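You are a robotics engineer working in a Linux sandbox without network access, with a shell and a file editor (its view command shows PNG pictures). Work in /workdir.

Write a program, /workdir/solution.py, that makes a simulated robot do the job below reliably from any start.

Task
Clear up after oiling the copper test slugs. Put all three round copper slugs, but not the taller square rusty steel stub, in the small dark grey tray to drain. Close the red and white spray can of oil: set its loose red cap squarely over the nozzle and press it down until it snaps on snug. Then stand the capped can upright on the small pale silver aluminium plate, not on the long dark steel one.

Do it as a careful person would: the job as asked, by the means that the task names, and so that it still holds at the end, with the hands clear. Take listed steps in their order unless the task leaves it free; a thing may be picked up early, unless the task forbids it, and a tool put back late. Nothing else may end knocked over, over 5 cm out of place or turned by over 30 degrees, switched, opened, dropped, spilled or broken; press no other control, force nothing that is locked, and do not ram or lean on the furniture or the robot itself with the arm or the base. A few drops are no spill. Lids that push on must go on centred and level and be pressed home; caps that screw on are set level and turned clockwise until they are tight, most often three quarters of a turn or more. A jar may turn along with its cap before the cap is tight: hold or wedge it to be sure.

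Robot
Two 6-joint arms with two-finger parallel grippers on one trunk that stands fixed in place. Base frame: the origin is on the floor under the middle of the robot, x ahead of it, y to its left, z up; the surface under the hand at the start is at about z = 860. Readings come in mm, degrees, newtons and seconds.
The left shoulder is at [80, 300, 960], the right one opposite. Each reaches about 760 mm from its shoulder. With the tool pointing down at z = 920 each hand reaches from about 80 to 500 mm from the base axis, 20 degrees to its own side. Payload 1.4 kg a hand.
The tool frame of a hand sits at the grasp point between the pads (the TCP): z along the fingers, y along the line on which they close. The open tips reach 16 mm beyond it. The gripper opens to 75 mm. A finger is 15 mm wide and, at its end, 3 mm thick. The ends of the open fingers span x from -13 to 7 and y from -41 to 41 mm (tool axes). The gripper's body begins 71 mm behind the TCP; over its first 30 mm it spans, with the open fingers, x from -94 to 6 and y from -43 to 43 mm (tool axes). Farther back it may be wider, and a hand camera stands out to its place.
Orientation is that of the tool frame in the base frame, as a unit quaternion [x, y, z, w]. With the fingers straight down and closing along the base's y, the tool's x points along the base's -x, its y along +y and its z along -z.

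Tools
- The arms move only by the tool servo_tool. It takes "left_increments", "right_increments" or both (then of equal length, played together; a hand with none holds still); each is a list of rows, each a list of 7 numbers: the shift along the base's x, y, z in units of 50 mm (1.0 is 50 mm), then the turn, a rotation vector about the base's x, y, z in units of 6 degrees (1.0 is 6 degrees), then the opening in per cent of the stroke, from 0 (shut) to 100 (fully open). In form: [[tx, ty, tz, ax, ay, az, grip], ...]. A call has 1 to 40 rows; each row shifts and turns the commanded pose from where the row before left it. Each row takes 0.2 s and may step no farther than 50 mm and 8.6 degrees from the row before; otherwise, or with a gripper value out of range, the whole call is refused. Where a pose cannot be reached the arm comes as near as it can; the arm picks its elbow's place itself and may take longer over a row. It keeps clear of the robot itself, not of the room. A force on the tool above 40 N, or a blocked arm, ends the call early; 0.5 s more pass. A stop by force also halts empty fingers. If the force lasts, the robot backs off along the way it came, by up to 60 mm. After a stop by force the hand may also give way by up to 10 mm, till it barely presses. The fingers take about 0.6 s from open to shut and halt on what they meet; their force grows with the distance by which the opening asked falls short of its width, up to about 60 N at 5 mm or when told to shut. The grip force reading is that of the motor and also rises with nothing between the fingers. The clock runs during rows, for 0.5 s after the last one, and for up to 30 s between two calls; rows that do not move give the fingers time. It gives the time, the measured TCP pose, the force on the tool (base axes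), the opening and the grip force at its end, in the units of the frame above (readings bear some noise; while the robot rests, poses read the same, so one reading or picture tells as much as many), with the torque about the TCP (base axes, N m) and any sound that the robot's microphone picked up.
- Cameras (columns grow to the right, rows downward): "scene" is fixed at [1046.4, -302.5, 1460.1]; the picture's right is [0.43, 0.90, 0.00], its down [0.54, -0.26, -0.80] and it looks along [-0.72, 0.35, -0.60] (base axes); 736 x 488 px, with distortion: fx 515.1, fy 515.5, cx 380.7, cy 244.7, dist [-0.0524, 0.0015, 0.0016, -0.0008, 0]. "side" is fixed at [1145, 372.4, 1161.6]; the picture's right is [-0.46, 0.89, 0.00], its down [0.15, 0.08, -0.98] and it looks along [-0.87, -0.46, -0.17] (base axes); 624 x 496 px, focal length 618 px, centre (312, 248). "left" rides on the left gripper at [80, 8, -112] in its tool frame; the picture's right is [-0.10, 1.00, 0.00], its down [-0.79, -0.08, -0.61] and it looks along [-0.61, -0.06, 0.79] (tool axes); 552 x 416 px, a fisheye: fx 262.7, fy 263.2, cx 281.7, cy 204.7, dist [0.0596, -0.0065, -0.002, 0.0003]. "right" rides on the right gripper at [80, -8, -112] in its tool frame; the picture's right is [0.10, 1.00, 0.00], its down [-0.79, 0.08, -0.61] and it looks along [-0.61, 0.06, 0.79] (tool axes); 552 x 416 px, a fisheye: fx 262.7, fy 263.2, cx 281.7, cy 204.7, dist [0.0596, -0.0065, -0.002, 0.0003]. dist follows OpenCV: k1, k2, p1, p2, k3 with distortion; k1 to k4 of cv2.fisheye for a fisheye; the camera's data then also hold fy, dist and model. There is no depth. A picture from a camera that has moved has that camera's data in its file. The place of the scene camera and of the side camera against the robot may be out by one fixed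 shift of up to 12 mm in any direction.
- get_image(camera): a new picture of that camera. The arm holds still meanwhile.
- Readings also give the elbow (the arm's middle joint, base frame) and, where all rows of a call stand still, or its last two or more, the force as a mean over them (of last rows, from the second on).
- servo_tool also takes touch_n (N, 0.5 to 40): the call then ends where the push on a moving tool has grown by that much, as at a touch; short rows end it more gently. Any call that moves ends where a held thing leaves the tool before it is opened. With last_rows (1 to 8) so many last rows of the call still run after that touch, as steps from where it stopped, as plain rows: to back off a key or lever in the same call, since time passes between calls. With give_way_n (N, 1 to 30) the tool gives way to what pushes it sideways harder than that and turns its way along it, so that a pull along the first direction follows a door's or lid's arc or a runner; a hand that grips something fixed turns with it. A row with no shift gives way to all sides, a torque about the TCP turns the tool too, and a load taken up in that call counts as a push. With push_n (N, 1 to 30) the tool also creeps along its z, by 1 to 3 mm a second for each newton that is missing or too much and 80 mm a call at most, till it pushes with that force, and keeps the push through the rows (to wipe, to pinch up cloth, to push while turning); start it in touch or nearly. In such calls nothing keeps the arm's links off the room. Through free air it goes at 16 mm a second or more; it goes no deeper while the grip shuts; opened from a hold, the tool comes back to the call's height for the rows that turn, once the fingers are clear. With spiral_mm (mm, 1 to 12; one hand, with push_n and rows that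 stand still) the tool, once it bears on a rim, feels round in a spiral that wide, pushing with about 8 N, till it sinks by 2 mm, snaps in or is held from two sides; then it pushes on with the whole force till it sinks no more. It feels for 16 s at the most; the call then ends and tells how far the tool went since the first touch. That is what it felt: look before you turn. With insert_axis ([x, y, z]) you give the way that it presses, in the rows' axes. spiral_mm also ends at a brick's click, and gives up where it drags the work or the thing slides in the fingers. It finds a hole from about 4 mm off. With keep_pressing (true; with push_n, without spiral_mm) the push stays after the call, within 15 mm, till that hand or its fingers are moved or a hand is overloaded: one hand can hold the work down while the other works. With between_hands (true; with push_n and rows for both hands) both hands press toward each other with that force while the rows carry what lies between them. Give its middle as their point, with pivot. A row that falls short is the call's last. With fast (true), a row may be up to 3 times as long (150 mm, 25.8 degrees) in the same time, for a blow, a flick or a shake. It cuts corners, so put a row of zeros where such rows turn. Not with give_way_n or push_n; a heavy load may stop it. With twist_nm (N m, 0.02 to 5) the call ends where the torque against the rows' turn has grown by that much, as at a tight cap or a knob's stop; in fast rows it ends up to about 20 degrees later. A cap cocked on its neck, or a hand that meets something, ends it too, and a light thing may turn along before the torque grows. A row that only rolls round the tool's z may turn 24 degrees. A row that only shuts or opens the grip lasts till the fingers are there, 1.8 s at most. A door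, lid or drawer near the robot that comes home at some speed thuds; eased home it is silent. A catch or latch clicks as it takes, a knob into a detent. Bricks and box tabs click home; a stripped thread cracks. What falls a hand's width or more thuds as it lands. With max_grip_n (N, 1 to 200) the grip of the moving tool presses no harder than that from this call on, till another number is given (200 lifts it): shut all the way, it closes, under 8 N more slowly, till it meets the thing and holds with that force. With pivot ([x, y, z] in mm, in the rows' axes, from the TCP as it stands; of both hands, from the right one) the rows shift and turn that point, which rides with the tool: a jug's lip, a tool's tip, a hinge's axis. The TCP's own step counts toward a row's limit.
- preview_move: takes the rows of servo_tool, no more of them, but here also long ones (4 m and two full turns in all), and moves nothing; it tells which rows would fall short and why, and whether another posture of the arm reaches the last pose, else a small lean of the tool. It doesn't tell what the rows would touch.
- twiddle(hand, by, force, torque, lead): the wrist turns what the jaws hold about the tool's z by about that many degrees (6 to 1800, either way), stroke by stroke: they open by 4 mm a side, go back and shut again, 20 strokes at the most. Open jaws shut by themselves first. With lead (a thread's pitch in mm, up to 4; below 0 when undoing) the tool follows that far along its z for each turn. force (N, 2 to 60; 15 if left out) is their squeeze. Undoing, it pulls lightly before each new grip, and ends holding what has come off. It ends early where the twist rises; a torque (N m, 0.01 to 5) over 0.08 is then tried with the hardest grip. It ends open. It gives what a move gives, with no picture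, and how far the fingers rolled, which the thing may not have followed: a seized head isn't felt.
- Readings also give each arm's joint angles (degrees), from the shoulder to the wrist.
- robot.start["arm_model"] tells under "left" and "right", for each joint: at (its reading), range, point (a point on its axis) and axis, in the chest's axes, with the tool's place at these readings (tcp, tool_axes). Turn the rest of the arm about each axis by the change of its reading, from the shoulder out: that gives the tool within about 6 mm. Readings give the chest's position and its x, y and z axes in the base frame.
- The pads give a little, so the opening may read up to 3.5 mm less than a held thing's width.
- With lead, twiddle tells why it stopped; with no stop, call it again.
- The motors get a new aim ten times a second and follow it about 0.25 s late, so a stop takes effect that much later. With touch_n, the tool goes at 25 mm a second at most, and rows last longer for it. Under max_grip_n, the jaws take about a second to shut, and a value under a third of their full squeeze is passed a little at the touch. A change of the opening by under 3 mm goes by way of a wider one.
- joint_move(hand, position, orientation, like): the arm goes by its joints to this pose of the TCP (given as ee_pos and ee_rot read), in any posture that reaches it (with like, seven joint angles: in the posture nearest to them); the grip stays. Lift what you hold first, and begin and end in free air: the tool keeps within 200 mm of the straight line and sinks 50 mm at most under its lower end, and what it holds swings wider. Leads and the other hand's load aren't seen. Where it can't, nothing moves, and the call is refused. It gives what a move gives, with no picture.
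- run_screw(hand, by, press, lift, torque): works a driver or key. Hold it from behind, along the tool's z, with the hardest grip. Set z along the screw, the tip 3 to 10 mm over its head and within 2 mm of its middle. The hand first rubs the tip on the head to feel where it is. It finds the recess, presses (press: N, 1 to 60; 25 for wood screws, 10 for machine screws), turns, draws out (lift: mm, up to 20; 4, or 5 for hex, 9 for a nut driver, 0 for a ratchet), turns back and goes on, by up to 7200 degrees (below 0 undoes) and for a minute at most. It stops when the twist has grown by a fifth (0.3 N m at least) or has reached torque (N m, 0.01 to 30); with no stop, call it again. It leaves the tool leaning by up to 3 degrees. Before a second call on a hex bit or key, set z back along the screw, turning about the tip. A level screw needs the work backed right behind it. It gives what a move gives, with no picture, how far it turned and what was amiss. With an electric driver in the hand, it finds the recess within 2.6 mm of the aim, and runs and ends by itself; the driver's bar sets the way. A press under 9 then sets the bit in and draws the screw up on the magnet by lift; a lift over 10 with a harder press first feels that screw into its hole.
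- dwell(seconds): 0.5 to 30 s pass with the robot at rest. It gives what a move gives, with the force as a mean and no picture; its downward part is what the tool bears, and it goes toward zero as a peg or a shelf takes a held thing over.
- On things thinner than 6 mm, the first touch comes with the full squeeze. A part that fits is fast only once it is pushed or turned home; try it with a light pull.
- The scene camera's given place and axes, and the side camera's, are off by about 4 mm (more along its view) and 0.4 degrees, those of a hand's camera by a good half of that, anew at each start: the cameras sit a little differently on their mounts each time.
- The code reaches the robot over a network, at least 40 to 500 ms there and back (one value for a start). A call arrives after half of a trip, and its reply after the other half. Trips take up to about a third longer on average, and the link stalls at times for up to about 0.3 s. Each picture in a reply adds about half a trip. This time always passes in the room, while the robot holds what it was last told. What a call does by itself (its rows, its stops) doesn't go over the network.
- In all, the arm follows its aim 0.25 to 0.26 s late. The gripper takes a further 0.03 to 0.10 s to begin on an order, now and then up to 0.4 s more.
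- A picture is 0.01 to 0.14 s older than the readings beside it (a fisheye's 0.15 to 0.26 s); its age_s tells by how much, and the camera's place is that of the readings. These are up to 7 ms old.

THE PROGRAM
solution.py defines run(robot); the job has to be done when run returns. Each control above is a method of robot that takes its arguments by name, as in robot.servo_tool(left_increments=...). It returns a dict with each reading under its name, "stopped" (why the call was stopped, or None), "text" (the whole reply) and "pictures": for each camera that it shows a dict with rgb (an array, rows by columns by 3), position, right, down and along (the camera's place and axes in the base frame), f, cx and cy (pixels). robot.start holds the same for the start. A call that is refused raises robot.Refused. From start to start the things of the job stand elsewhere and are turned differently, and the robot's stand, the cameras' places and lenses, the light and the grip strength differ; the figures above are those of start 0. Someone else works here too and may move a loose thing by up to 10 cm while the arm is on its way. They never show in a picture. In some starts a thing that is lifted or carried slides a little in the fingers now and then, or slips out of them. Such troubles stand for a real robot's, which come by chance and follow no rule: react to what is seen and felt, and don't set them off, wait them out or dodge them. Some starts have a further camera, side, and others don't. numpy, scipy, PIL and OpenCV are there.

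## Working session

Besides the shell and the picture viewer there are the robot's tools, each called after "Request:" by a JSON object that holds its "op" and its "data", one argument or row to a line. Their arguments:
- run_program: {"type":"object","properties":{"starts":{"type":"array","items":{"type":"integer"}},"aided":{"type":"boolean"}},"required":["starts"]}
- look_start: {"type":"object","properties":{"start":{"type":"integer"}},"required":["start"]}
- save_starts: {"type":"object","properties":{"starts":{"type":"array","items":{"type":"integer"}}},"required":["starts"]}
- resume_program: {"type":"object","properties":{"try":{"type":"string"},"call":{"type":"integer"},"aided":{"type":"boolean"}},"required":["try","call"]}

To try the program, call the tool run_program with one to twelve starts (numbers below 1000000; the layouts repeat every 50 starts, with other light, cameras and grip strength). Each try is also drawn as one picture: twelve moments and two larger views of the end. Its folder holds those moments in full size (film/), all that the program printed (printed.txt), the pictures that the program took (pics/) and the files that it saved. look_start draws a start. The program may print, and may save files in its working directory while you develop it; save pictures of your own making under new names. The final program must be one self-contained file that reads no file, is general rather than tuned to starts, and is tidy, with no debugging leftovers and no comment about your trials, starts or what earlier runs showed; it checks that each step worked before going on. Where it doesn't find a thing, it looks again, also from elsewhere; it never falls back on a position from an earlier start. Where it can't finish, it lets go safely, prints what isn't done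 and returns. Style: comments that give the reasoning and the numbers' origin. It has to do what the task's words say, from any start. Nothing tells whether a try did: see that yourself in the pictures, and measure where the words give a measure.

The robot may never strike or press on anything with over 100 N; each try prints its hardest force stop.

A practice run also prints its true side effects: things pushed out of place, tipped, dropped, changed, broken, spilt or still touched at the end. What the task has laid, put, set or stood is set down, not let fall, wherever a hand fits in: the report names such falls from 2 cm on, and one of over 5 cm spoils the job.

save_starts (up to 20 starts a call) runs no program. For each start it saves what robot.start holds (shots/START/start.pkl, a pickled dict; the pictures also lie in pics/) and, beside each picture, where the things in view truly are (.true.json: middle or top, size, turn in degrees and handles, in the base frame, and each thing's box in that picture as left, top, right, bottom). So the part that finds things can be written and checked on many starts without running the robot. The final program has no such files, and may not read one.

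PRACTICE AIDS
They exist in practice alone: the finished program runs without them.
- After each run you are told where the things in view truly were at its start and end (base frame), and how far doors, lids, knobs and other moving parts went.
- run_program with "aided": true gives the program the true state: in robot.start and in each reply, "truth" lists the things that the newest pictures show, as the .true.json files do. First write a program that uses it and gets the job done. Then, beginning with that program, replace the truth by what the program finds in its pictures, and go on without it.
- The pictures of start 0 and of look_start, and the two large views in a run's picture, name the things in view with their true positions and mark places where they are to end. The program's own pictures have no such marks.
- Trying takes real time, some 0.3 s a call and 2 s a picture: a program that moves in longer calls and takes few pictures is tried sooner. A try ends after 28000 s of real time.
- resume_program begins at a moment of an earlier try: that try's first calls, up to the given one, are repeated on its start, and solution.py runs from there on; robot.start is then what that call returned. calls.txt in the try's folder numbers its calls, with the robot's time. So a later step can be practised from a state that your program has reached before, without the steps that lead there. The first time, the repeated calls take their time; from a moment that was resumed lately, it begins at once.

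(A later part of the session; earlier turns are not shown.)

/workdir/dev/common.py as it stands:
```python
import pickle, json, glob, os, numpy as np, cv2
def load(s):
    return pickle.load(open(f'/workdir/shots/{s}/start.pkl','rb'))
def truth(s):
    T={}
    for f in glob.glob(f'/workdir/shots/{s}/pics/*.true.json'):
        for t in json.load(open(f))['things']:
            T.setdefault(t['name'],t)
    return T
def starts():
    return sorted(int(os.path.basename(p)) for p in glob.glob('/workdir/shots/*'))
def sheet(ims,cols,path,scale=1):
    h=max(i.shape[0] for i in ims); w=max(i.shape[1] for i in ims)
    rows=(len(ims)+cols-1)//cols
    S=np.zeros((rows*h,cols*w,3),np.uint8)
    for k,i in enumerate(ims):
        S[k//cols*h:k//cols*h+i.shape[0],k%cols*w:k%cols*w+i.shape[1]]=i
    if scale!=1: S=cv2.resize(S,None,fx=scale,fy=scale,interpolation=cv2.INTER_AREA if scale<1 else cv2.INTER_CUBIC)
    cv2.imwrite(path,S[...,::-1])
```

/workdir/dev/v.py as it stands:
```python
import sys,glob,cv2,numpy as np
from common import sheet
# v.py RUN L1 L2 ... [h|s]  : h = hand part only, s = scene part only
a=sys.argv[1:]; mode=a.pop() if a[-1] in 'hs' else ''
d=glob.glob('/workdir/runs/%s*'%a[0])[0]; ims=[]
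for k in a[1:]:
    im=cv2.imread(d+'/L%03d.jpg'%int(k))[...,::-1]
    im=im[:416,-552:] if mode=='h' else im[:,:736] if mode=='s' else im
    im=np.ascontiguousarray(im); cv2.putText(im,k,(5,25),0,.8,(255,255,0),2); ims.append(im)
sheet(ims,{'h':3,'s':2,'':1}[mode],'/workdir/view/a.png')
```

Request:
{"op": "run_program", "data": {
  "starts": [18,20,21,22,23,24],
  "aided": true
}}

```text
start 18: the program ran to its end; ended at 326 s after 218 calls; force stops 0; side effects: none; picture: runs/015_start18/film.png
truly, at the start (base frame, mm): tall copper slug middle [642.0, 137.0, 889.0], turned -128.0 degrees; offcut tray middle [648.0, 4.0, 877.0], turned 94.0 degrees; medium copper slug middle [478.0, 83.0, 877.0], turned -77.0 degrees; short copper slug middle [530.0, 42.0, 875.0], turned -165.0 degrees; lid middle [540.0, 221.0, 883.0], turned -90.0 degrees; penetrating oil can middle [489.0, -71.0, 941.0], turned 90.0 degrees; aluminium coupon middle [647.0, -265.0, 862.0], turned -175.0 degrees; tool chest key middle [449.0, -290.0, 765.0], turned to 0.0 degrees (shut 0.0, open 90.0); rusty steel stub middle [646.0, 218.0, 916.0], turned -80.0 degrees; top tool chest drawer middle [624.0, -290.0, 691.0], slid to 0.0 (shut 0.0, open 380.0); second tool chest drawer middle [624.0, -290.0, 616.0], slid to 0.0 (shut 0.0, open 380.0); third tool chest drawer middle [615.0, -290.0, 518.0], slid to 0.0 (shut 0.0, open 380.0)
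truly, at the end (base frame, mm): tall copper slug middle [625.0, -21.0, 893.0], turned -170.0 degrees; offcut tray middle [648.0, 4.0, 877.0], turned 94.0 degrees; medium copper slug middle [645.0, 22.0, 881.0], turned -80.0 degrees; short copper slug middle [668.0, -35.0, 879.0], turned -166.0 degrees; lid middle [650.0, -267.0, 1017.0], turned -146.0 degrees; penetrating oil can middle [650.0, -267.0, 945.0], turned 65.0 degrees; aluminium coupon middle [647.0, -265.0, 862.0], turned -175.0 degrees; tool chest key middle [449.0, -290.0, 765.0], turned to 0.0 degrees (shut 0.0, open 90.0); rusty steel stub middle [646.0, 218.0, 916.0], turned -80.0 degrees
truly, parts that move: tool chest key turns from 0 (shut) to 90 (open) degrees: 0 at the start, 0 to 0 on the way, 0 at the end; top tool chest drawer slides from 0 (shut) to 380 (open) mm: 0 at the start, 0 to 0 on the way, 0 at the end; second tool chest drawer slides from 0 (shut) to 380 (open) mm: 0 at the start, 0 to 0 on the way, 0 at the end; third tool chest drawer slides from 0 (shut) to 380 (open) mm: 0 at the start, 0 to 0 on the way, 0 at the end; G-clamp pad slides from 0 (shut) to 70 (open) mm: 50 at the start, 50 to 50 on the way, 50 at the end; G-clamp screw turns from 0 (shut) to 12600 (open) degrees: 9000 at the start, 9000 to 9000 on the way, 9000 at the end
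All done.

start 20: the program ran to its end; ended at 306 s after 229 calls; force stops 0; side effects: none; picture: runs/015_start20/film.png
truly, at the start (base frame, mm): tall copper slug middle [407.0, 109.0, 889.0], turned 101.0 degrees; offcut tray middle [560.0, -32.0, 877.0], turned 10.0 degrees; medium copper slug middle [456.0, -144.0, 877.0], turned -147.0 degrees; short copper slug middle [389.0, -138.0, 875.0], turned -69.0 degrees; lid middle [440.0, 177.0, 883.0], turned -90.0 degrees; penetrating oil can middle [448.0, -243.0, 941.0], turned 5.0 degrees; aluminium coupon middle [570.0, -183.0, 862.0], turned 0.0 degrees; tool chest key middle [349.0, -240.0, 765.0], turned to 0.0 degrees (shut 0.0, open 90.0); rusty steel stub middle [546.0, 175.0, 916.0], turned -80.0 degrees; top tool chest drawer middle [524.0, -240.0, 691.0], slid to 0.0 (shut 0.0, open 380.0); second tool chest drawer middle [524.0, -240.0, 616.0], slid to 0.0 (shut 0.0, open 380.0); right-hand leather work glove middle [731.0, 148.0, 872.0]; third tool chest drawer middle [515.0, -240.0, 518.0], slid to 0.0 (shut 0.0, open 380.0)
truly, at the end (base frame, mm): tall copper slug middle [601.0, -12.0, 893.0], turned 58.0 degrees; offcut tray middle [560.0, -32.0, 877.0], turned 10.0 degrees; medium copper slug middle [557.0, -30.0, 881.0], turned -102.0 degrees; short copper slug middle [524.0, -44.0, 879.0], turned -78.0 degrees; lid middle [572.0, -183.0, 1017.0], turned -132.0 degrees; penetrating oil can middle [572.0, -183.0, 945.0], turned 9.0 degrees; aluminium coupon middle [570.0, -183.0, 862.0], turned 0.0 degrees; rusty steel stub middle [546.0, 175.0, 916.0], turned -80.0 degrees; tool chest key middle [349.0, -240.0, 765.0], turned to 0.0 degrees (shut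 0.0, open 90.0)
truly, parts that move: tool chest key turns from 0 (shut) to 90 (open) degrees: 0 at the start, 0 to 0 on the way, 0 at the end; top tool chest drawer slides from 0 (shut) to 380 (open) mm: 0 at the start, 0 to 0 on the way, 0 at the end; second tool chest drawer slides from 0 (shut) to 380 (open) mm: 0 at the start, 0 to 0 on the way, 0 at the end; third tool chest drawer slides from 0 (shut) to 380 (open) mm: 0 at the start, 0 to 0 on the way, 0 at the end
Setback: the second small slug has slipped.
The second small slug has slipped out of the right hand.
All done.

start 21: the program ran to its end; ended at 257 s after 201 calls; force stops 0; side effects: none; picture: runs/015_start21/film.png
truly, at the start (base frame, mm): tall copper slug middle [554.0, 186.0, 889.0], turned -58.0 degrees; offcut tray middle [635.0, 67.0, 877.0], turned 89.0 degrees; medium copper slug middle [438.0, 183.0, 877.0], turned 176.0 degrees; short copper slug middle [453.0, 113.0, 875.0], turned 62.0 degrees; lid middle [490.0, 293.0, 883.0], turned -90.0 degrees; penetrating oil can middle [456.0, 1.0, 941.0], turned 134.0 degrees; aluminium coupon middle [609.0, -136.0, 862.0], turned 57.0 degrees; tool chest key middle [399.0, -190.0, 765.0], turned to 0.0 degrees (shut 0.0, open 90.0); rusty steel stub middle [596.0, 291.0, 916.0], turned -80.0 degrees; top tool chest drawer middle [574.0, -190.0, 691.0], slid to 0.0 (shut 0.0, open 380.0); second tool chest drawer middle [574.0, -190.0, 616.0], slid to 0.0 (shut 0.0, open 380.0); right-hand leather work glove middle [781.0, 198.0, 872.0]; third tool chest drawer middle [565.0, -190.0, 518.0], slid to 0.0 (shut 0.0, open 380.0)
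truly, at the end (base frame, mm): tall copper slug middle [653.0, 62.0, 893.0], turned -59.0 degrees; offcut tray middle [635.0, 67.0, 877.0], turned 89.0 degrees; medium copper slug middle [628.0, 94.0, 881.0], turned 172.0 degrees; short copper slug middle [621.0, 35.0, 879.0], turned 71.0 degrees; lid middle [609.0, -137.0, 1017.0], turned -146.0 degrees; penetrating oil can middle [609.0, -137.0, 945.0], turned 113.0 degrees; aluminium coupon middle [609.0, -136.0, 862.0], turned 57.0 degrees; rusty steel stub middle [596.0, 291.0, 916.0], turned -80.0 degrees; tool chest key middle [399.0, -190.0, 765.0], turned to 0.0 degrees (shut 0.0, open 90.0)
truly, parts that move: tool chest key turns from 0 (shut) to 90 (open) degrees: 0 at the start, 0 to 0 on the way, 0 at the end; top tool chest drawer slides from 0 (shut) to 380 (open) mm: 0 at the start, 0 to 0 on the way, 0 at the end; second tool chest drawer slides from 0 (shut) to 380 (open) mm: 0 at the start, 0 to 0 on the way, 0 at the end; third tool chest drawer slides from 0 (shut) to 380 (open) mm: 0 at the start, 0 to 0 on the way, 0 at the end; G-clamp screw turns from 0 (shut) to 12600 (open) degrees: 9000 at the start, 9000 to 9000 on the way, 9000 at the end; G-clamp pad slides from 0 (shut) to 70 (open) mm: 50 at the start, 50 to 50 on the way, 50 at the end
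All done.

start 22: the program ran to its end; ended at 425 s after 297 calls; force stops 0; side effects: none; picture: runs/015_start22/film.png
truly, at the start (base frame, mm): tall copper slug middle [585.0, 191.0, 889.0], turned 63.0 degrees; offcut tray middle [594.0, 70.0, 877.0], turned 88.0 degrees; medium copper slug middle [486.0, 39.0, 877.0], turned -153.0 degrees; short copper slug middle [467.0, 138.0, 875.0], turned 134.0 degrees; lid middle [490.0, 272.0, 883.0], turned -90.0 degrees; penetrating oil can middle [482.0, -97.0, 941.0], turned -128.0 degrees; aluminium coupon middle [615.0, -148.0, 862.0], turned 82.0 degrees; tool chest key middle [399.0, -240.0, 765.0], turned to 0.0 degrees (shut 0.0, open 90.0); rusty steel stub middle [596.0, 270.0, 916.0], turned -80.0 degrees; top tool chest drawer middle [574.0, -240.0, 691.0], slid to 0.0 (shut 0.0, open 380.0); second tool chest drawer middle [574.0, -240.0, 616.0], slid to 0.0 (shut 0.0, open 380.0); third tool chest drawer middle [565.0, -240.0, 518.0], slid to 0.0 (shut 0.0, open 380.0); right-hand leather work glove middle [781.0, 148.0, 872.0]
truly, at the end (base frame, mm): tall copper slug middle [611.0, 104.0, 893.0], turned 45.0 degrees; offcut tray middle [594.0, 70.0, 877.0], turned 88.0 degrees; medium copper slug middle [571.0, 108.0, 881.0], turned -126.0 degrees; short copper slug middle [602.0, 46.0, 879.0], turned 131.0 degrees; lid middle [614.0, -153.0, 1017.0], turned -144.0 degrees; penetrating oil can middle [614.0, -153.0, 945.0], turned -138.0 degrees; aluminium coupon middle [615.0, -148.0, 862.0], turned 82.0 degrees; rusty steel stub middle [596.0, 270.0, 916.0], turned -80.0 degrees; tool chest key middle [399.0, -240.0, 765.0], turned to 0.0 degrees (shut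 0.0, open 90.0)
truly, parts that move: tool chest key turns from 0 (shut) to 90 (open) degrees: 0 at the start, 0 to 0 on the way, 0 at the end; top tool chest drawer slides from 0 (shut) to 380 (open) mm: 0 at the start, 0 to 0 on the way, 0 at the end; second tool chest drawer slides from 0 (shut) to 380 (open) mm: 0 at the start, 0 to 0 on the way, 0 at the end; third tool chest drawer slides from 0 (shut) to 380 (open) mm: 0 at the start, 0 to 0 on the way, 0 at the end; G-clamp pad slides from 0 (shut) to 70 (open) mm: 50 at the start, 50 to 50 on the way, 50 at the end; G-clamp screw turns from 0 (shut) to 12600 (open) degrees: 9000 at the start, 9000 to 9000 on the way, 9000 at the end
Setback: the tall slug has slipped.
The tall slug has slipped out of the left hand.
Setback: the tall slug has slipped.
The tall slug has slipped out of the left hand.
All done.

start 23: the program ran to its end; ended at 272 s after 193 calls; force stops 0; side effects: none; picture: runs/015_start23/film.png
truly, at the start (base frame, mm): tall copper slug middle [540.0, 28.0, 889.0], turned 33.0 degrees; offcut tray middle [642.0, -143.0, 877.0], turned 10.0 degrees; medium copper slug middle [504.0, -60.0, 877.0], turned 110.0 degrees; short copper slug middle [426.0, -35.0, 875.0], turned 167.0 degrees; lid middle [490.0, 124.0, 883.0], turned -90.0 degrees; penetrating oil can middle [449.0, -221.0, 941.0], turned 3.0 degrees; aluminium coupon middle [618.0, -301.0, 862.0], turned -43.0 degrees; tool chest key middle [399.0, -290.0, 765.0], turned to 0.0 degrees (shut 0.0, open 90.0); rusty steel stub middle [596.0, 121.0, 916.0], turned -80.0 degrees; top tool chest drawer middle [574.0, -290.0, 691.0], slid to 0.0 (shut 0.0, open 380.0); second tool chest drawer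 middle [574.0, -290.0, 616.0], slid to 0.0 (shut 0.0, open 380.0); right-hand leather work glove middle [781.0, 98.0, 872.0]; third tool chest drawer middle [565.0, -290.0, 518.0], slid to 0.0 (shut 0.0, open 380.0)
truly, at the end (base frame, mm): tall copper slug middle [672.0, -152.0, 893.0], turned -1.0 degrees; offcut tray middle [643.0, -143.0, 877.0], turned 10.0 degrees; medium copper slug middle [642.0, -131.0, 881.0], turned 99.0 degrees; short copper slug middle [610.0, -154.0, 879.0], turned 129.0 degrees; lid middle [615.0, -301.0, 1017.0], turned -134.0 degrees; penetrating oil can middle [615.0, -301.0, 945.0], turned -9.0 degrees; aluminium coupon middle [618.0, -301.0, 862.0], turned -43.0 degrees; tool chest key middle [399.0, -290.0, 765.0], turned to 0.0 degrees (shut 0.0, open 90.0); rusty steel stub middle [596.0, 121.0, 916.0], turned -80.0 degrees
truly, parts that move: tool chest key turns from 0 (shut) to 90 (open) degrees: 0 at the start, 0 to 0 on the way, 0 at the end; top tool chest drawer slides from 0 (shut) to 380 (open) mm: 0 at the start, 0 to 0 on the way, 0 at the end; second tool chest drawer slides from 0 (shut) to 380 (open) mm: 0 at the start, 0 to 0 on the way, 0 at the end; third tool chest drawer slides from 0 (shut) to 380 (open) mm: 0 at the start, 0 to 0 on the way, 0 at the end; G-clamp pad slides from 0 (shut) to 70 (open) mm: 50 at the start, 50 to 50 on the way, 50 at the end
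All done.

start 24: the program ran to its end; ended at 320 s after 242 calls; force stops 0; side effects: none; picture: runs/015_start24/film.png
truly, at the start (base frame, mm): tall copper slug middle [494.0, 91.0, 889.0], turned -50.0 degrees; offcut tray middle [673.0, 36.0, 877.0], turned 76.0 degrees; medium copper slug middle [538.0, -75.0, 877.0], turned 179.0 degrees; short copper slug middle [520.0, -134.0, 875.0], turned 127.0 degrees; lid middle [540.0, 173.0, 883.0], turned -90.0 degrees; penetrating oil can middle [553.0, -201.0, 941.0], turned 86.0 degrees; aluminium coupon middle [690.0, -257.0, 862.0], turned 98.0 degrees; tool chest key middle [449.0, -240.0, 765.0], turned to 0.0 degrees (shut 0.0, open 90.0); rusty steel stub middle [646.0, 170.0, 916.0], turned -80.0 degrees; top tool chest drawer middle [624.0, -240.0, 691.0], slid to 0.0 (shut 0.0, open 380.0); second tool chest drawer middle [624.0, -240.0, 616.0], slid to 0.0 (shut 0.0, open 380.0); third tool chest drawer middle [615.0, -240.0, 518.0], slid to 0.0 (shut 0.0, open 380.0)
truly, at the end (base frame, mm): tall copper slug middle [629.0, 12.0, 893.0], turned -43.0 degrees; offcut tray middle [673.0, 36.0, 877.0], turned 76.0 degrees; medium copper slug middle [657.0, 74.0, 881.0], turned -155.0 degrees; short copper slug middle [701.0, 64.0, 879.0], turned 152.0 degrees; lid middle [689.0, -258.0, 1017.0], turned -139.0 degrees; penetrating oil can middle [689.0, -258.0, 945.0], turned 78.0 degrees; aluminium coupon middle [690.0, -257.0, 862.0], turned 98.0 degrees; tool chest key middle [449.0, -240.0, 765.0], turned to 0.0 degrees (shut 0.0, open 90.0); rusty steel stub middle [646.0, 170.0, 916.0], turned -80.0 degrees
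truly, parts that move: tool chest key turns from 0 (shut) to 90 (open) degrees: 0 at the start, 0 to 0 on the way, 0 at the end; top tool chest drawer slides from 0 (shut) to 380 (open) mm: 0 at the start, 0 to 0 on the way, 0 at the end; second tool chest drawer slides from 0 (shut) to 380 (open) mm: 0 at the start, 0 to 0 on the way, 0 at the end; third tool chest drawer slides from 0 (shut) to 380 (open) mm: 0 at the start, 0 to 0 on the way, 0 at the end; G-clamp pad slides from 0 (shut) to 70 (open) mm: 50 at the start, 50 to 50 on the way, 50 at the end; G-clamp screw turns from 0 (shut) to 12600 (open) degrees: 9000 at the start, 9000 to 9000 on the way, 9000 at the end
All done.
```

```bash
cd /workdir/dev; for r in 20 22; do echo == $r; f=../runs/015_start$r/log.txt; grep -n -B7 -A9 'has slipped\.' $f | cut -c1-230; done
```

```text
== 20
5-  L3 c15 t49 can:0.73 cap:0.68[0,3,0] tal:0.59 fir:0.59 sec:0.67 tra:0.60 stu:0.48[1,3,0] pla:0.57 0.9s
6-      at [ 365.  -145.7  915.5] lag [-0.8 -0.3 -0.6 -0.2  0.4  0.3] err [-11.8   1.1   2.4  -0.9  -2.2   1.3] 
7-  L4 c21 t55 can:0.70 cap:0.69[0,3,0] tal:0.55 fir:0.70 sec:0.69 tra:0.59 stu:0.45[1,3,0] pla:0.68 0.9s
8-      at [ 362.5 -144.6  929.6] lag [1.5 0.7 5.2 0.1 0.3 0.2] err [-11.9   1.5   2.8  -0.9  -2.1   1.5] 
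9-  L5 c25 t59 can:0.75 cap:0.68[0,3,0] tal:0.57 fir:0.55 sec:0.56 tra:0.57 stu:0.49[1,3,0] pla:0.61 0.5s
10-      at [ 374.8 -138.7  884.2] lag [-0.7  0.2  3.1  0.1  0.2  0.3] err [-11.    1.5   2.8  -0.8  -2.    1.5] 
11-set_opening right 0 -> 28.3 force 54 0.0s
12:PRINT Setback: the second small slug has slipped.
13-  !! c29 None stopped in row 1 (right hand): the held thing left the tool; the commanded pose is now the measured one push 1.9 opening 0.3
14-PRINT The second small slug has slipped out of the right hand.
15-  L6 c35 t70 can:0.64 cap:0.80[0,3,0] tal:0.73 fir:0.83 sec:0.73 tra:0.54 stu:0.60[1,3,0] pla:0.69 1.1s
16-  L7 c35 t70 can:0.64 cap:0.80[0,3,0] tal:0.73 fir:0.83 sec:0.73 tra:0.54 stu:0.60[1,3,0] pla:0.69 1.0s
17-next_move second small slug right score 33 lean 30 head 27 relay  3.7s
18-set_opening right 43 -> 43.3 force 0 0.0s
19-  L8 c42 t84 can:0.71 cap:0.69[0,3,0] tal:0.59 fir:0.64 sec:0.68 tra:0.59 stu:0.47[1,3,0] pla:0.62 0.9s
20-      at [ 364.2 -145.3  920.9] lag [-0.5 -0.4  2.6 -0.1 -0.1  0.3] err [-9.   1.8  3.  -0.9 -2.1  1.3] 
21-  L9 c46 t88 can:0.70 cap:0.70[0,3,0] tal:0.57 fir:0.65 sec:0.69 tra:0.58 stu:0.49[1,3,0] pla:0.65 0.6s
== 22
41-  L17 c91 t147 can:0.29[-4,1,0] cap:0.78 tal:0.76 fir:0.70[4,-1,-1] sec:0.79 tra:0.43 stu:0.48 pla:0.73[0,-3,0] 2.6s
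42-      at [573.2 193.9 952.6] lag [ 0.2  0.   2.4 -0.3 -0.4 -0.2] err [-12.5  -1.9  12.9  -2.6  -6.2   1.1] 
43-  L18 c94 t151 can:0.29[-4,1,0] cap:0.80 tal:0.77 fir:0.69[4,-1,-1] sec:0.79 tra:0.43 stu:0.51 pla:0.74[0,-3,0] 2.7s
44-      at [573.5 189.4 954.6] lag [ 0.2 -0.7  3.8 -0.3 -0.3 -0. ] err [-12.3  -2.1  12.7  -2.8  -6.2   1.2] 
45-  L19 c98 t157 can:0.28[-4,1,0] cap:0.77 tal:0.70 fir:0.54[4,-1,-1] sec:0.75 tra:0.43 stu:0.50 pla:0.74[0,-3,0] 2.2s
46-      at [585. 197. 907.] lag [ 0.  -0.1  3.6  0.  -0.5  0.2] err [-12.9  -3.7  13.   -2.5  -6.3   0.8] 
47-set_opening left 0 -> 32.7 force 59 0.0s
48:PRINT Setback: the tall slug has slipped.
49-  !! c102 None stopped in row 1 (left hand): the held thing left the tool; the commanded pose is now the measured one push 4.6 opening 0.0
50-PRINT The tall slug has slipped out of the left hand.
51-  L20 c108 t170 can:0.59[-3,0,0] cap:0.86 tal:0.76>>14 fir:0.72[4,-1,-1] sec:0.74 tra:0.54 stu:0.52 pla:0.73 3.3s
52-  L21 c108 t170 can:0.59[-3,0,0] cap:0.86 tal:0.77 fir:0.74[3,-1,-1] sec:0.74 tra:0.54 stu:0.52 pla:0.73 0.9s
53-next_move tall slug left score 27 lean 52 head -3 relay  0.2s
54-set_opening left 48 -> 48.4 force 0 0.0s
55-  L22 c116 t185 can:0.30[-4,1,0] cap:0.73 tal:0.75 fir:0.69[2,-1,-1] sec:0.75 tra:0.46 stu:0.53 pla:0.74 2.3s
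56-      at [571.4 201.4 955.8] lag [ 1.2 -0.8  1.6  0.   0.3  0.1] err [-14.9   5.6  19.6  -1.6  -5.8   1.6] 
57-  L23 c122 t192 can:0.29[-4,1,0] cap:0.59 tal:0.77 fir:0.73 sec:0.78 tra:0.47 stu:0.56 pla:0.74[0,-2,0] 2.2s
58-      at [566.1 200.  949.2] lag [-1.1  0.3 -1.3 -0.5  0.1  0.3] err [-14.7   3.3  19.5  -1.8  -5.9   1.5] 
59-  L24 c127 t199 can:0.28[-4,1,0] cap:0.59 tal:0.66 fir:0.71 sec:0.74 tra:0.40 stu:0.47 pla:0.74[0,-3,0] 2.8s
60-      at [582.5 200.6 909. ] lag [-0.5  0.9  6.8 -0.4 -0.6  0.5] err [-14.3   3.   18.5  -2.   -5.7   0.9] 
61-set_opening left 0 -> 32.5 force 59 0.0s
62:PRINT Setback: the tall slug has slipped.
63-  !! c131 None stopped in row 1 (left hand): the held thing left the tool; the commanded pose is now the measured one push 4.6 opening 0.0
64-PRINT The tall slug has slipped out of the left hand.
65-  L25 c137 t213 can:0.59[-4,0,0] cap:0.85 tal:0.77>>15 fir:0.79 sec:0.74 tra:0.54 stu:0.52 pla:0.73[0,-3,0] 2.3s
66-  L26 c137 t213 can:0.59[-4,0,0] cap:0.85 tal:0.77 fir:0.79 sec:0.74 tra:0.55 stu:0.52 pla:0.73[0,-3,0] 1.0s
67-next_move tall slug left score 29 lean 52 head 7 relay  0.1s
68-set_opening left 48 -> 47.6 force 0 0.0s
69-  L27 c143 t224 can:0.29[-4,1,0] cap:0.78 tal:0.76 fir:0.75 sec:0.78 tra:0.41 stu:0.59 pla:0.74[0,-3,0] 2.4s
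70-      at [570.3 203.8 957.8] lag [-0.3  0.9  2.4 -0.   0.4 -0.2] err [-14.4   3.4  19.   -1.7  -5.8   1.6] 
71-  L28 c149 t232 can:0.29[-4,1,0] cap:0.56 tal:0.76 fir:0.76 sec:0.76 tra:0.42 stu:0.57 pla:0.74[0,-3,0] 2.3s
```

```bash
cd /workdir/dev; cat s.py c.py; python s.py 015 150
```

```text
"""Short digest of the logs of a batch."""
import sys,glob,re
for d in sorted(glob.glob('/workdir/runs/%s*'%sys.argv[1])):
    L=open(d+'/log.txt').read().split('\n'); out=[]; k=0; low={}; G=[]; last=''
    for l in L:
        m=re.match(r'  L(\d+)',l)
        if m:
            k=int(m[1])
            for n,f,v,e,j in re.findall(r'(\w+)([?*]*):([\d.]+)(\[[^\]]*\])?(>>\d+)?',l):
                big=e and max(abs(int(x)) for x in e[1:-1].split(','))>7
                if k>1 and ('?' in f or (j and int(j[2:])>8) or big): out.append('L%d %s%s:%s%s%s'%(k,n,f,v,e,j))
        elif l.startswith('      at'): last=l
        elif l.startswith('next_move'):
            m=re.match(r'next_move (\w\w\w).* (left|right) score (\S+) lean (\S+) head \S+ (relay)? ?(\{?)',l); out.append('L%d<%s%s %s%s s%s>'%(k,m[1],'~'*bool(m[6]),m[2][0],m[4],m[3]) if m else l)
        elif l.startswith('set_opening') and ' 0 ->' in l and last: G.append(re.search(r'lag \[(.*?)\]',last)[1].split()[2])
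        elif l.startswith('PRINT'): out.append('L%d '%k+l[6:].upper()[:90])
        elif l.startswith('  !!'): out.append(l.strip()[:130])
        elif l.startswith(('Traceback','  File')) or 'Error' in l: out.append(l)
    print(d.split('/')[-1],'; '.join(out)[:int(sys.argv[2]) if len(sys.argv)>2 else 900],'| grasp dz',' '.join(G))
"""c.py RUN a b : the servo calls a..b"""
import sys,pickle,glob,numpy as np
np.set_printoptions(precision=1,suppress=True,linewidth=200)
st,C=pickle.load(open(glob.glob('/workdir/runs/%s*'%sys.argv[1])[0]+'/calls.pkl','rb'))
for i in range(int(sys.argv[2])-1,int(sys.argv[3])):
    k,a,g=C[i]
    if k=='servo':
        n=list(a)[0].split('_')[0]; r=np.array(a[n+'_increments'])
        print(i+1,n[0],len(r),'d',r[:,:3].sum(0)*50,'g%.0f'%r[-1,6],'at',g[n+'_ee_pos'],'F',g[n+'_force'],'op',g[n+'_opening'],g[n+'_finger_force'],g.get('heard') or '',(g['stopped'] or '')[:60])
    elif a!='scene' and len(sys.argv)>4: print('    ',[(t['name'],t['centre'],t.get('tilt')) for t in g.get('truth',[]) if sys.argv[4] in t['name']])
015_start18 L2<fir l50 s15>; L8<sec l50 s15>; L14<tal l52 s24>; L20 tal*:0.67>>10; L21<cap l50 s18>; !! c164 snap None push -10.0 opening 64.2; L31<can r70 s29>;  | grasp dz 2.2 2.8 3.7 3.1 -1.7
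015_start20 L2<sec r30 s33>; L5 SETBACK: THE SECOND SMALL SLUG HAS SLIPPED.; !! c29 None stopped in row 1 (right hand): the held thing left the tool; the commande | grasp dz 3.1 1. 5.8 2.3 6.5 -2.5
015_start21 L2<fir l45 s29>; L8<sec l45 s25>; L14<tal l52 s26>; L20<cap l38 s20>; !! c149 snap None push -8.0 opening 65.0; L30<can r70 s29>; L40 ALL DONE. | grasp dz 4.6 3.2 4.6 1.7 -0.8
015_start22 L2<sec l45 s32>; L8<fir l38 s30>; L15<tal l52 s25>; L19 SETBACK: THE TALL SLUG HAS SLIPPED.; !! c102 None stopped in row 1 (left hand): the held thing | grasp dz 3.9 3.5 3.6 6.8 7.3 4.4 7.6 -0.4
015_start23 L2<fir r38 s30>; L7 fir*:0.80[4,0,-1]>>9; L8<sec r45 s27>; L14<tal r52 s29>; L20<cap r45 s19>; L25 cap*:0.72[-1,-1,3]>>9; !! c148 snap None push -12.0 | grasp dz 4.9 5.6 4.1 9.1 -4.1
015_start24 L2<tal l52 s11>; L8<fir l50 s4>; L16<sec l55 s5>; L23<cap~ l30 s10>; L30<cap r38 s20>; !! c199 snap None push -12.0 opening 64.1; L40<can r70 s29>; L4 | grasp dz 0.1 2.8 0.2 5.6 9.2 1.6
```

```bash
cd /workdir/dev; python c.py 015_start22 95 108 tall; echo; python c.py 015_start22 124 137 tall; echo;  python c.py 015_start22 150 162 tall; echo; python c.py 015_start20 23 35 short; python v.py 015_start22 19 24 h
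```

```text
95 l 6 d [ 12.3   8.4 -48.6] g64 at [598.8, 197.4, 898.1] F [0.2, -0.8, 2.3] op 47.6 0.1  
96 l 2 d [-0.8  2.7 -0. ] g64 at [597.9, 200.7, 894.0] F [2.0, -2.0, 0.8] op 47.6 0.0  
     [('tall copper slug', [585.0, 191.0, 889.0], 0)]
99 l 5 d [0. 0. 0.] g0 at [597.3, 201.6, 893.8] F [-1.8, 1.1, 0.6] op 32.7 58.7  
100 l 4 d [13.6  0.4 28.6] g0 at [597.9, 201.3, 894.4] F [-4.8, 2.0, -4.6] op 32.7 58.9  
101 l 4 d [-1.4  0.5 33.1] g0 at [606.7, 201.0, 940.6] F [2.9, -2.2, -0.3] op 0.0 45.3  
102 l 5 d [0. 0. 0.] g0 at [606.3, 200.6, 940.2] F [-0.2, -0.2, -0.4] op 0.0 45.5  stopped in row 1 (left hand): the held thing left the tool; 
103 l 5 d [-12.4  -8.4  38. ] g0 at [594.8, 193.7, 967.9] F [-0.6, 1.0, -1.9] op 0.0 45.7  
104 l 15 d [-277.7   74.5  134.4] g0 at [318.3, 265.8, 1109.6] F [-0.1, -0.9, -2.4] op 0.0 45.6  
     [('tall copper slug', [582.0, 193.0, 889.0], 0)]
     [('tall copper slug', [582.0, 193.0, 889.0], 0)]
     [('tall copper slug', [582.0, 193.0, 889.0], 0)]

124 l 2 d [ 0.4  1.4 -0. ] g64 at [596.6, 195.5, 891.6] F [0.5, -0.4, 2.5] op 48.4 0.0  
125 l 2 d [0.4 1.  0. ] g64 at [596.8, 197.6, 890.5] F [-0.9, -1.4, 1.9] op 48.4 0.1  
     [('tall copper slug', [582.0, 193.0, 889.0], 0)]
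128 l 5 d [0. 0. 0.] g0 at [596.9, 197.9, 890.0] F [-3.4, -0.2, 0.8] op 32.5 58.8  
129 l 4 d [19.9 -3.4 34.7] g0 at [598.2, 197.9, 890.5] F [-6.4, 0.3, -3.4] op 32.5 59.2  
130 l 4 d [-1.4  0.3 33.4] g0 at [610.8, 196.0, 942.1] F [-0.5, -0.6, -1.3] op 0.0 46.0  
131 l 5 d [0. 0. 0.] g0 at [609.9, 195.7, 941.2] F [-0.7, -0.6, 0.1] op 0.0 45.0  stopped in row 1 (left hand): the held thing left the tool; 
132 l 5 d [-15.    0.9  38. ] g0 at [596.5, 197.2, 968.5] F [0.7, 0.0, -1.6] op 0.0 45.2  
133 l 13 d [-277.2   71.5  127.6] g0 at [320.0, 267.7, 1104.5] F [-1.1, -1.9, -2.5] op 0.0 45.5  
     [('tall copper slug', [581.0, 195.0, 889.0], 0)]
     [('tall copper slug', [581.0, 195.0, 889.0], 0)]
     [('tall copper slug', [581.0, 195.0, 889.0], 0)]

150 l 6 d [ 15.2   1.4 -47.2] g64 at [595.0, 197.0, 893.3] F [0.0, -0.6, 2.1] op 47.6 0.2  
151 l 2 d [0.8 2.6 0. ] g64 at [596.2, 199.9, 892.0] F [0.4, -0.7, 1.9] op 47.6 0.0  
     [('tall copper slug', [581.0, 195.0, 889.0], 0)]
154 l 5 d [0. 0. 0.] g0 at [596.1, 200.9, 891.1] F [-2.9, 0.2, 0.9] op 32.4 58.4  
155 l 4 d [19.1 -2.8 33.5] g0 at [597.3, 199.6, 891.7] F [2.6, -1.6, -2.5] op 32.4 58.7  
156 l 4 d [-1.4  0.4 33.4] g0 at [592.5, 201.7, 904.9] F [-0.3, 0.9, -8.1] op 32.4 58.5  
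     [('tall copper slug', [577.0, 196.0, 901.0], 2)]
159 l 7 d [ 22.2 -96.9  45.2] g0 at [619.2, 108.3, 960.6] F [-1.4, 0.4, -5.4] op 32.4 58.5  
     [('tall copper slug', [602.0, 105.0, 957.0], 1)]
162 l 2 d [0.9 2.9 1.1] g0 at [620.0, 108.8, 960.8] F [-0.4, -0.2, -3.7] op 32.4 59.0  

23 r 2 d [-1.3 -1.   0. ] g57 at [385.8, -140.2, 881.4] F [1.7, 0.0, 1.1] op 42.7 0.2  
     [('short copper slug', [389.0, -138.0, 875.0], 0)]
26 r 5 d [0. 0. 0.] g0 at [385.5, -140.1, 881.0] F [2.6, 0.2, 1.9] op 28.3 54.4  
27 r 2 d [5.6 2.8 6. ] g0 at [386.4, -140.5, 881.1] F [-2.1, 0.2, 0.2] op 28.3 54.0  
28 r 4 d [-0.4 -0.2 33.2] g0 at [388.0, -139.7, 911.5] F [0.3, 0.5, -1.0] op 0.3 41.5  
29 r 5 d [0. 0. 0.] g0 at [387.9, -139.7, 911.2] F [0.0, 0.1, 0.1] op 0.3 41.5  stopped in row 1 (right hand): the held thing left the tool;
30 r 5 d [-13.4  -6.8  38. ] g0 at [373.9, -147.1, 943.4] F [0.9, 0.9, -2.2] op 0.3 42.0  
31 r 9 d [ -53.2 -129.3  177.7] g0 at [321.3, -274.6, 1125.4] F [-2.4, 1.4, -3.4] op 0.3 41.3  
     [('short copper slug', [385.0, -139.0, 875.0], 0)]
     [('short copper slug', [385.0, -139.0, 875.0], 0)]
     [('short copper slug', [385.0, -139.0, 875.0], 0)]
```

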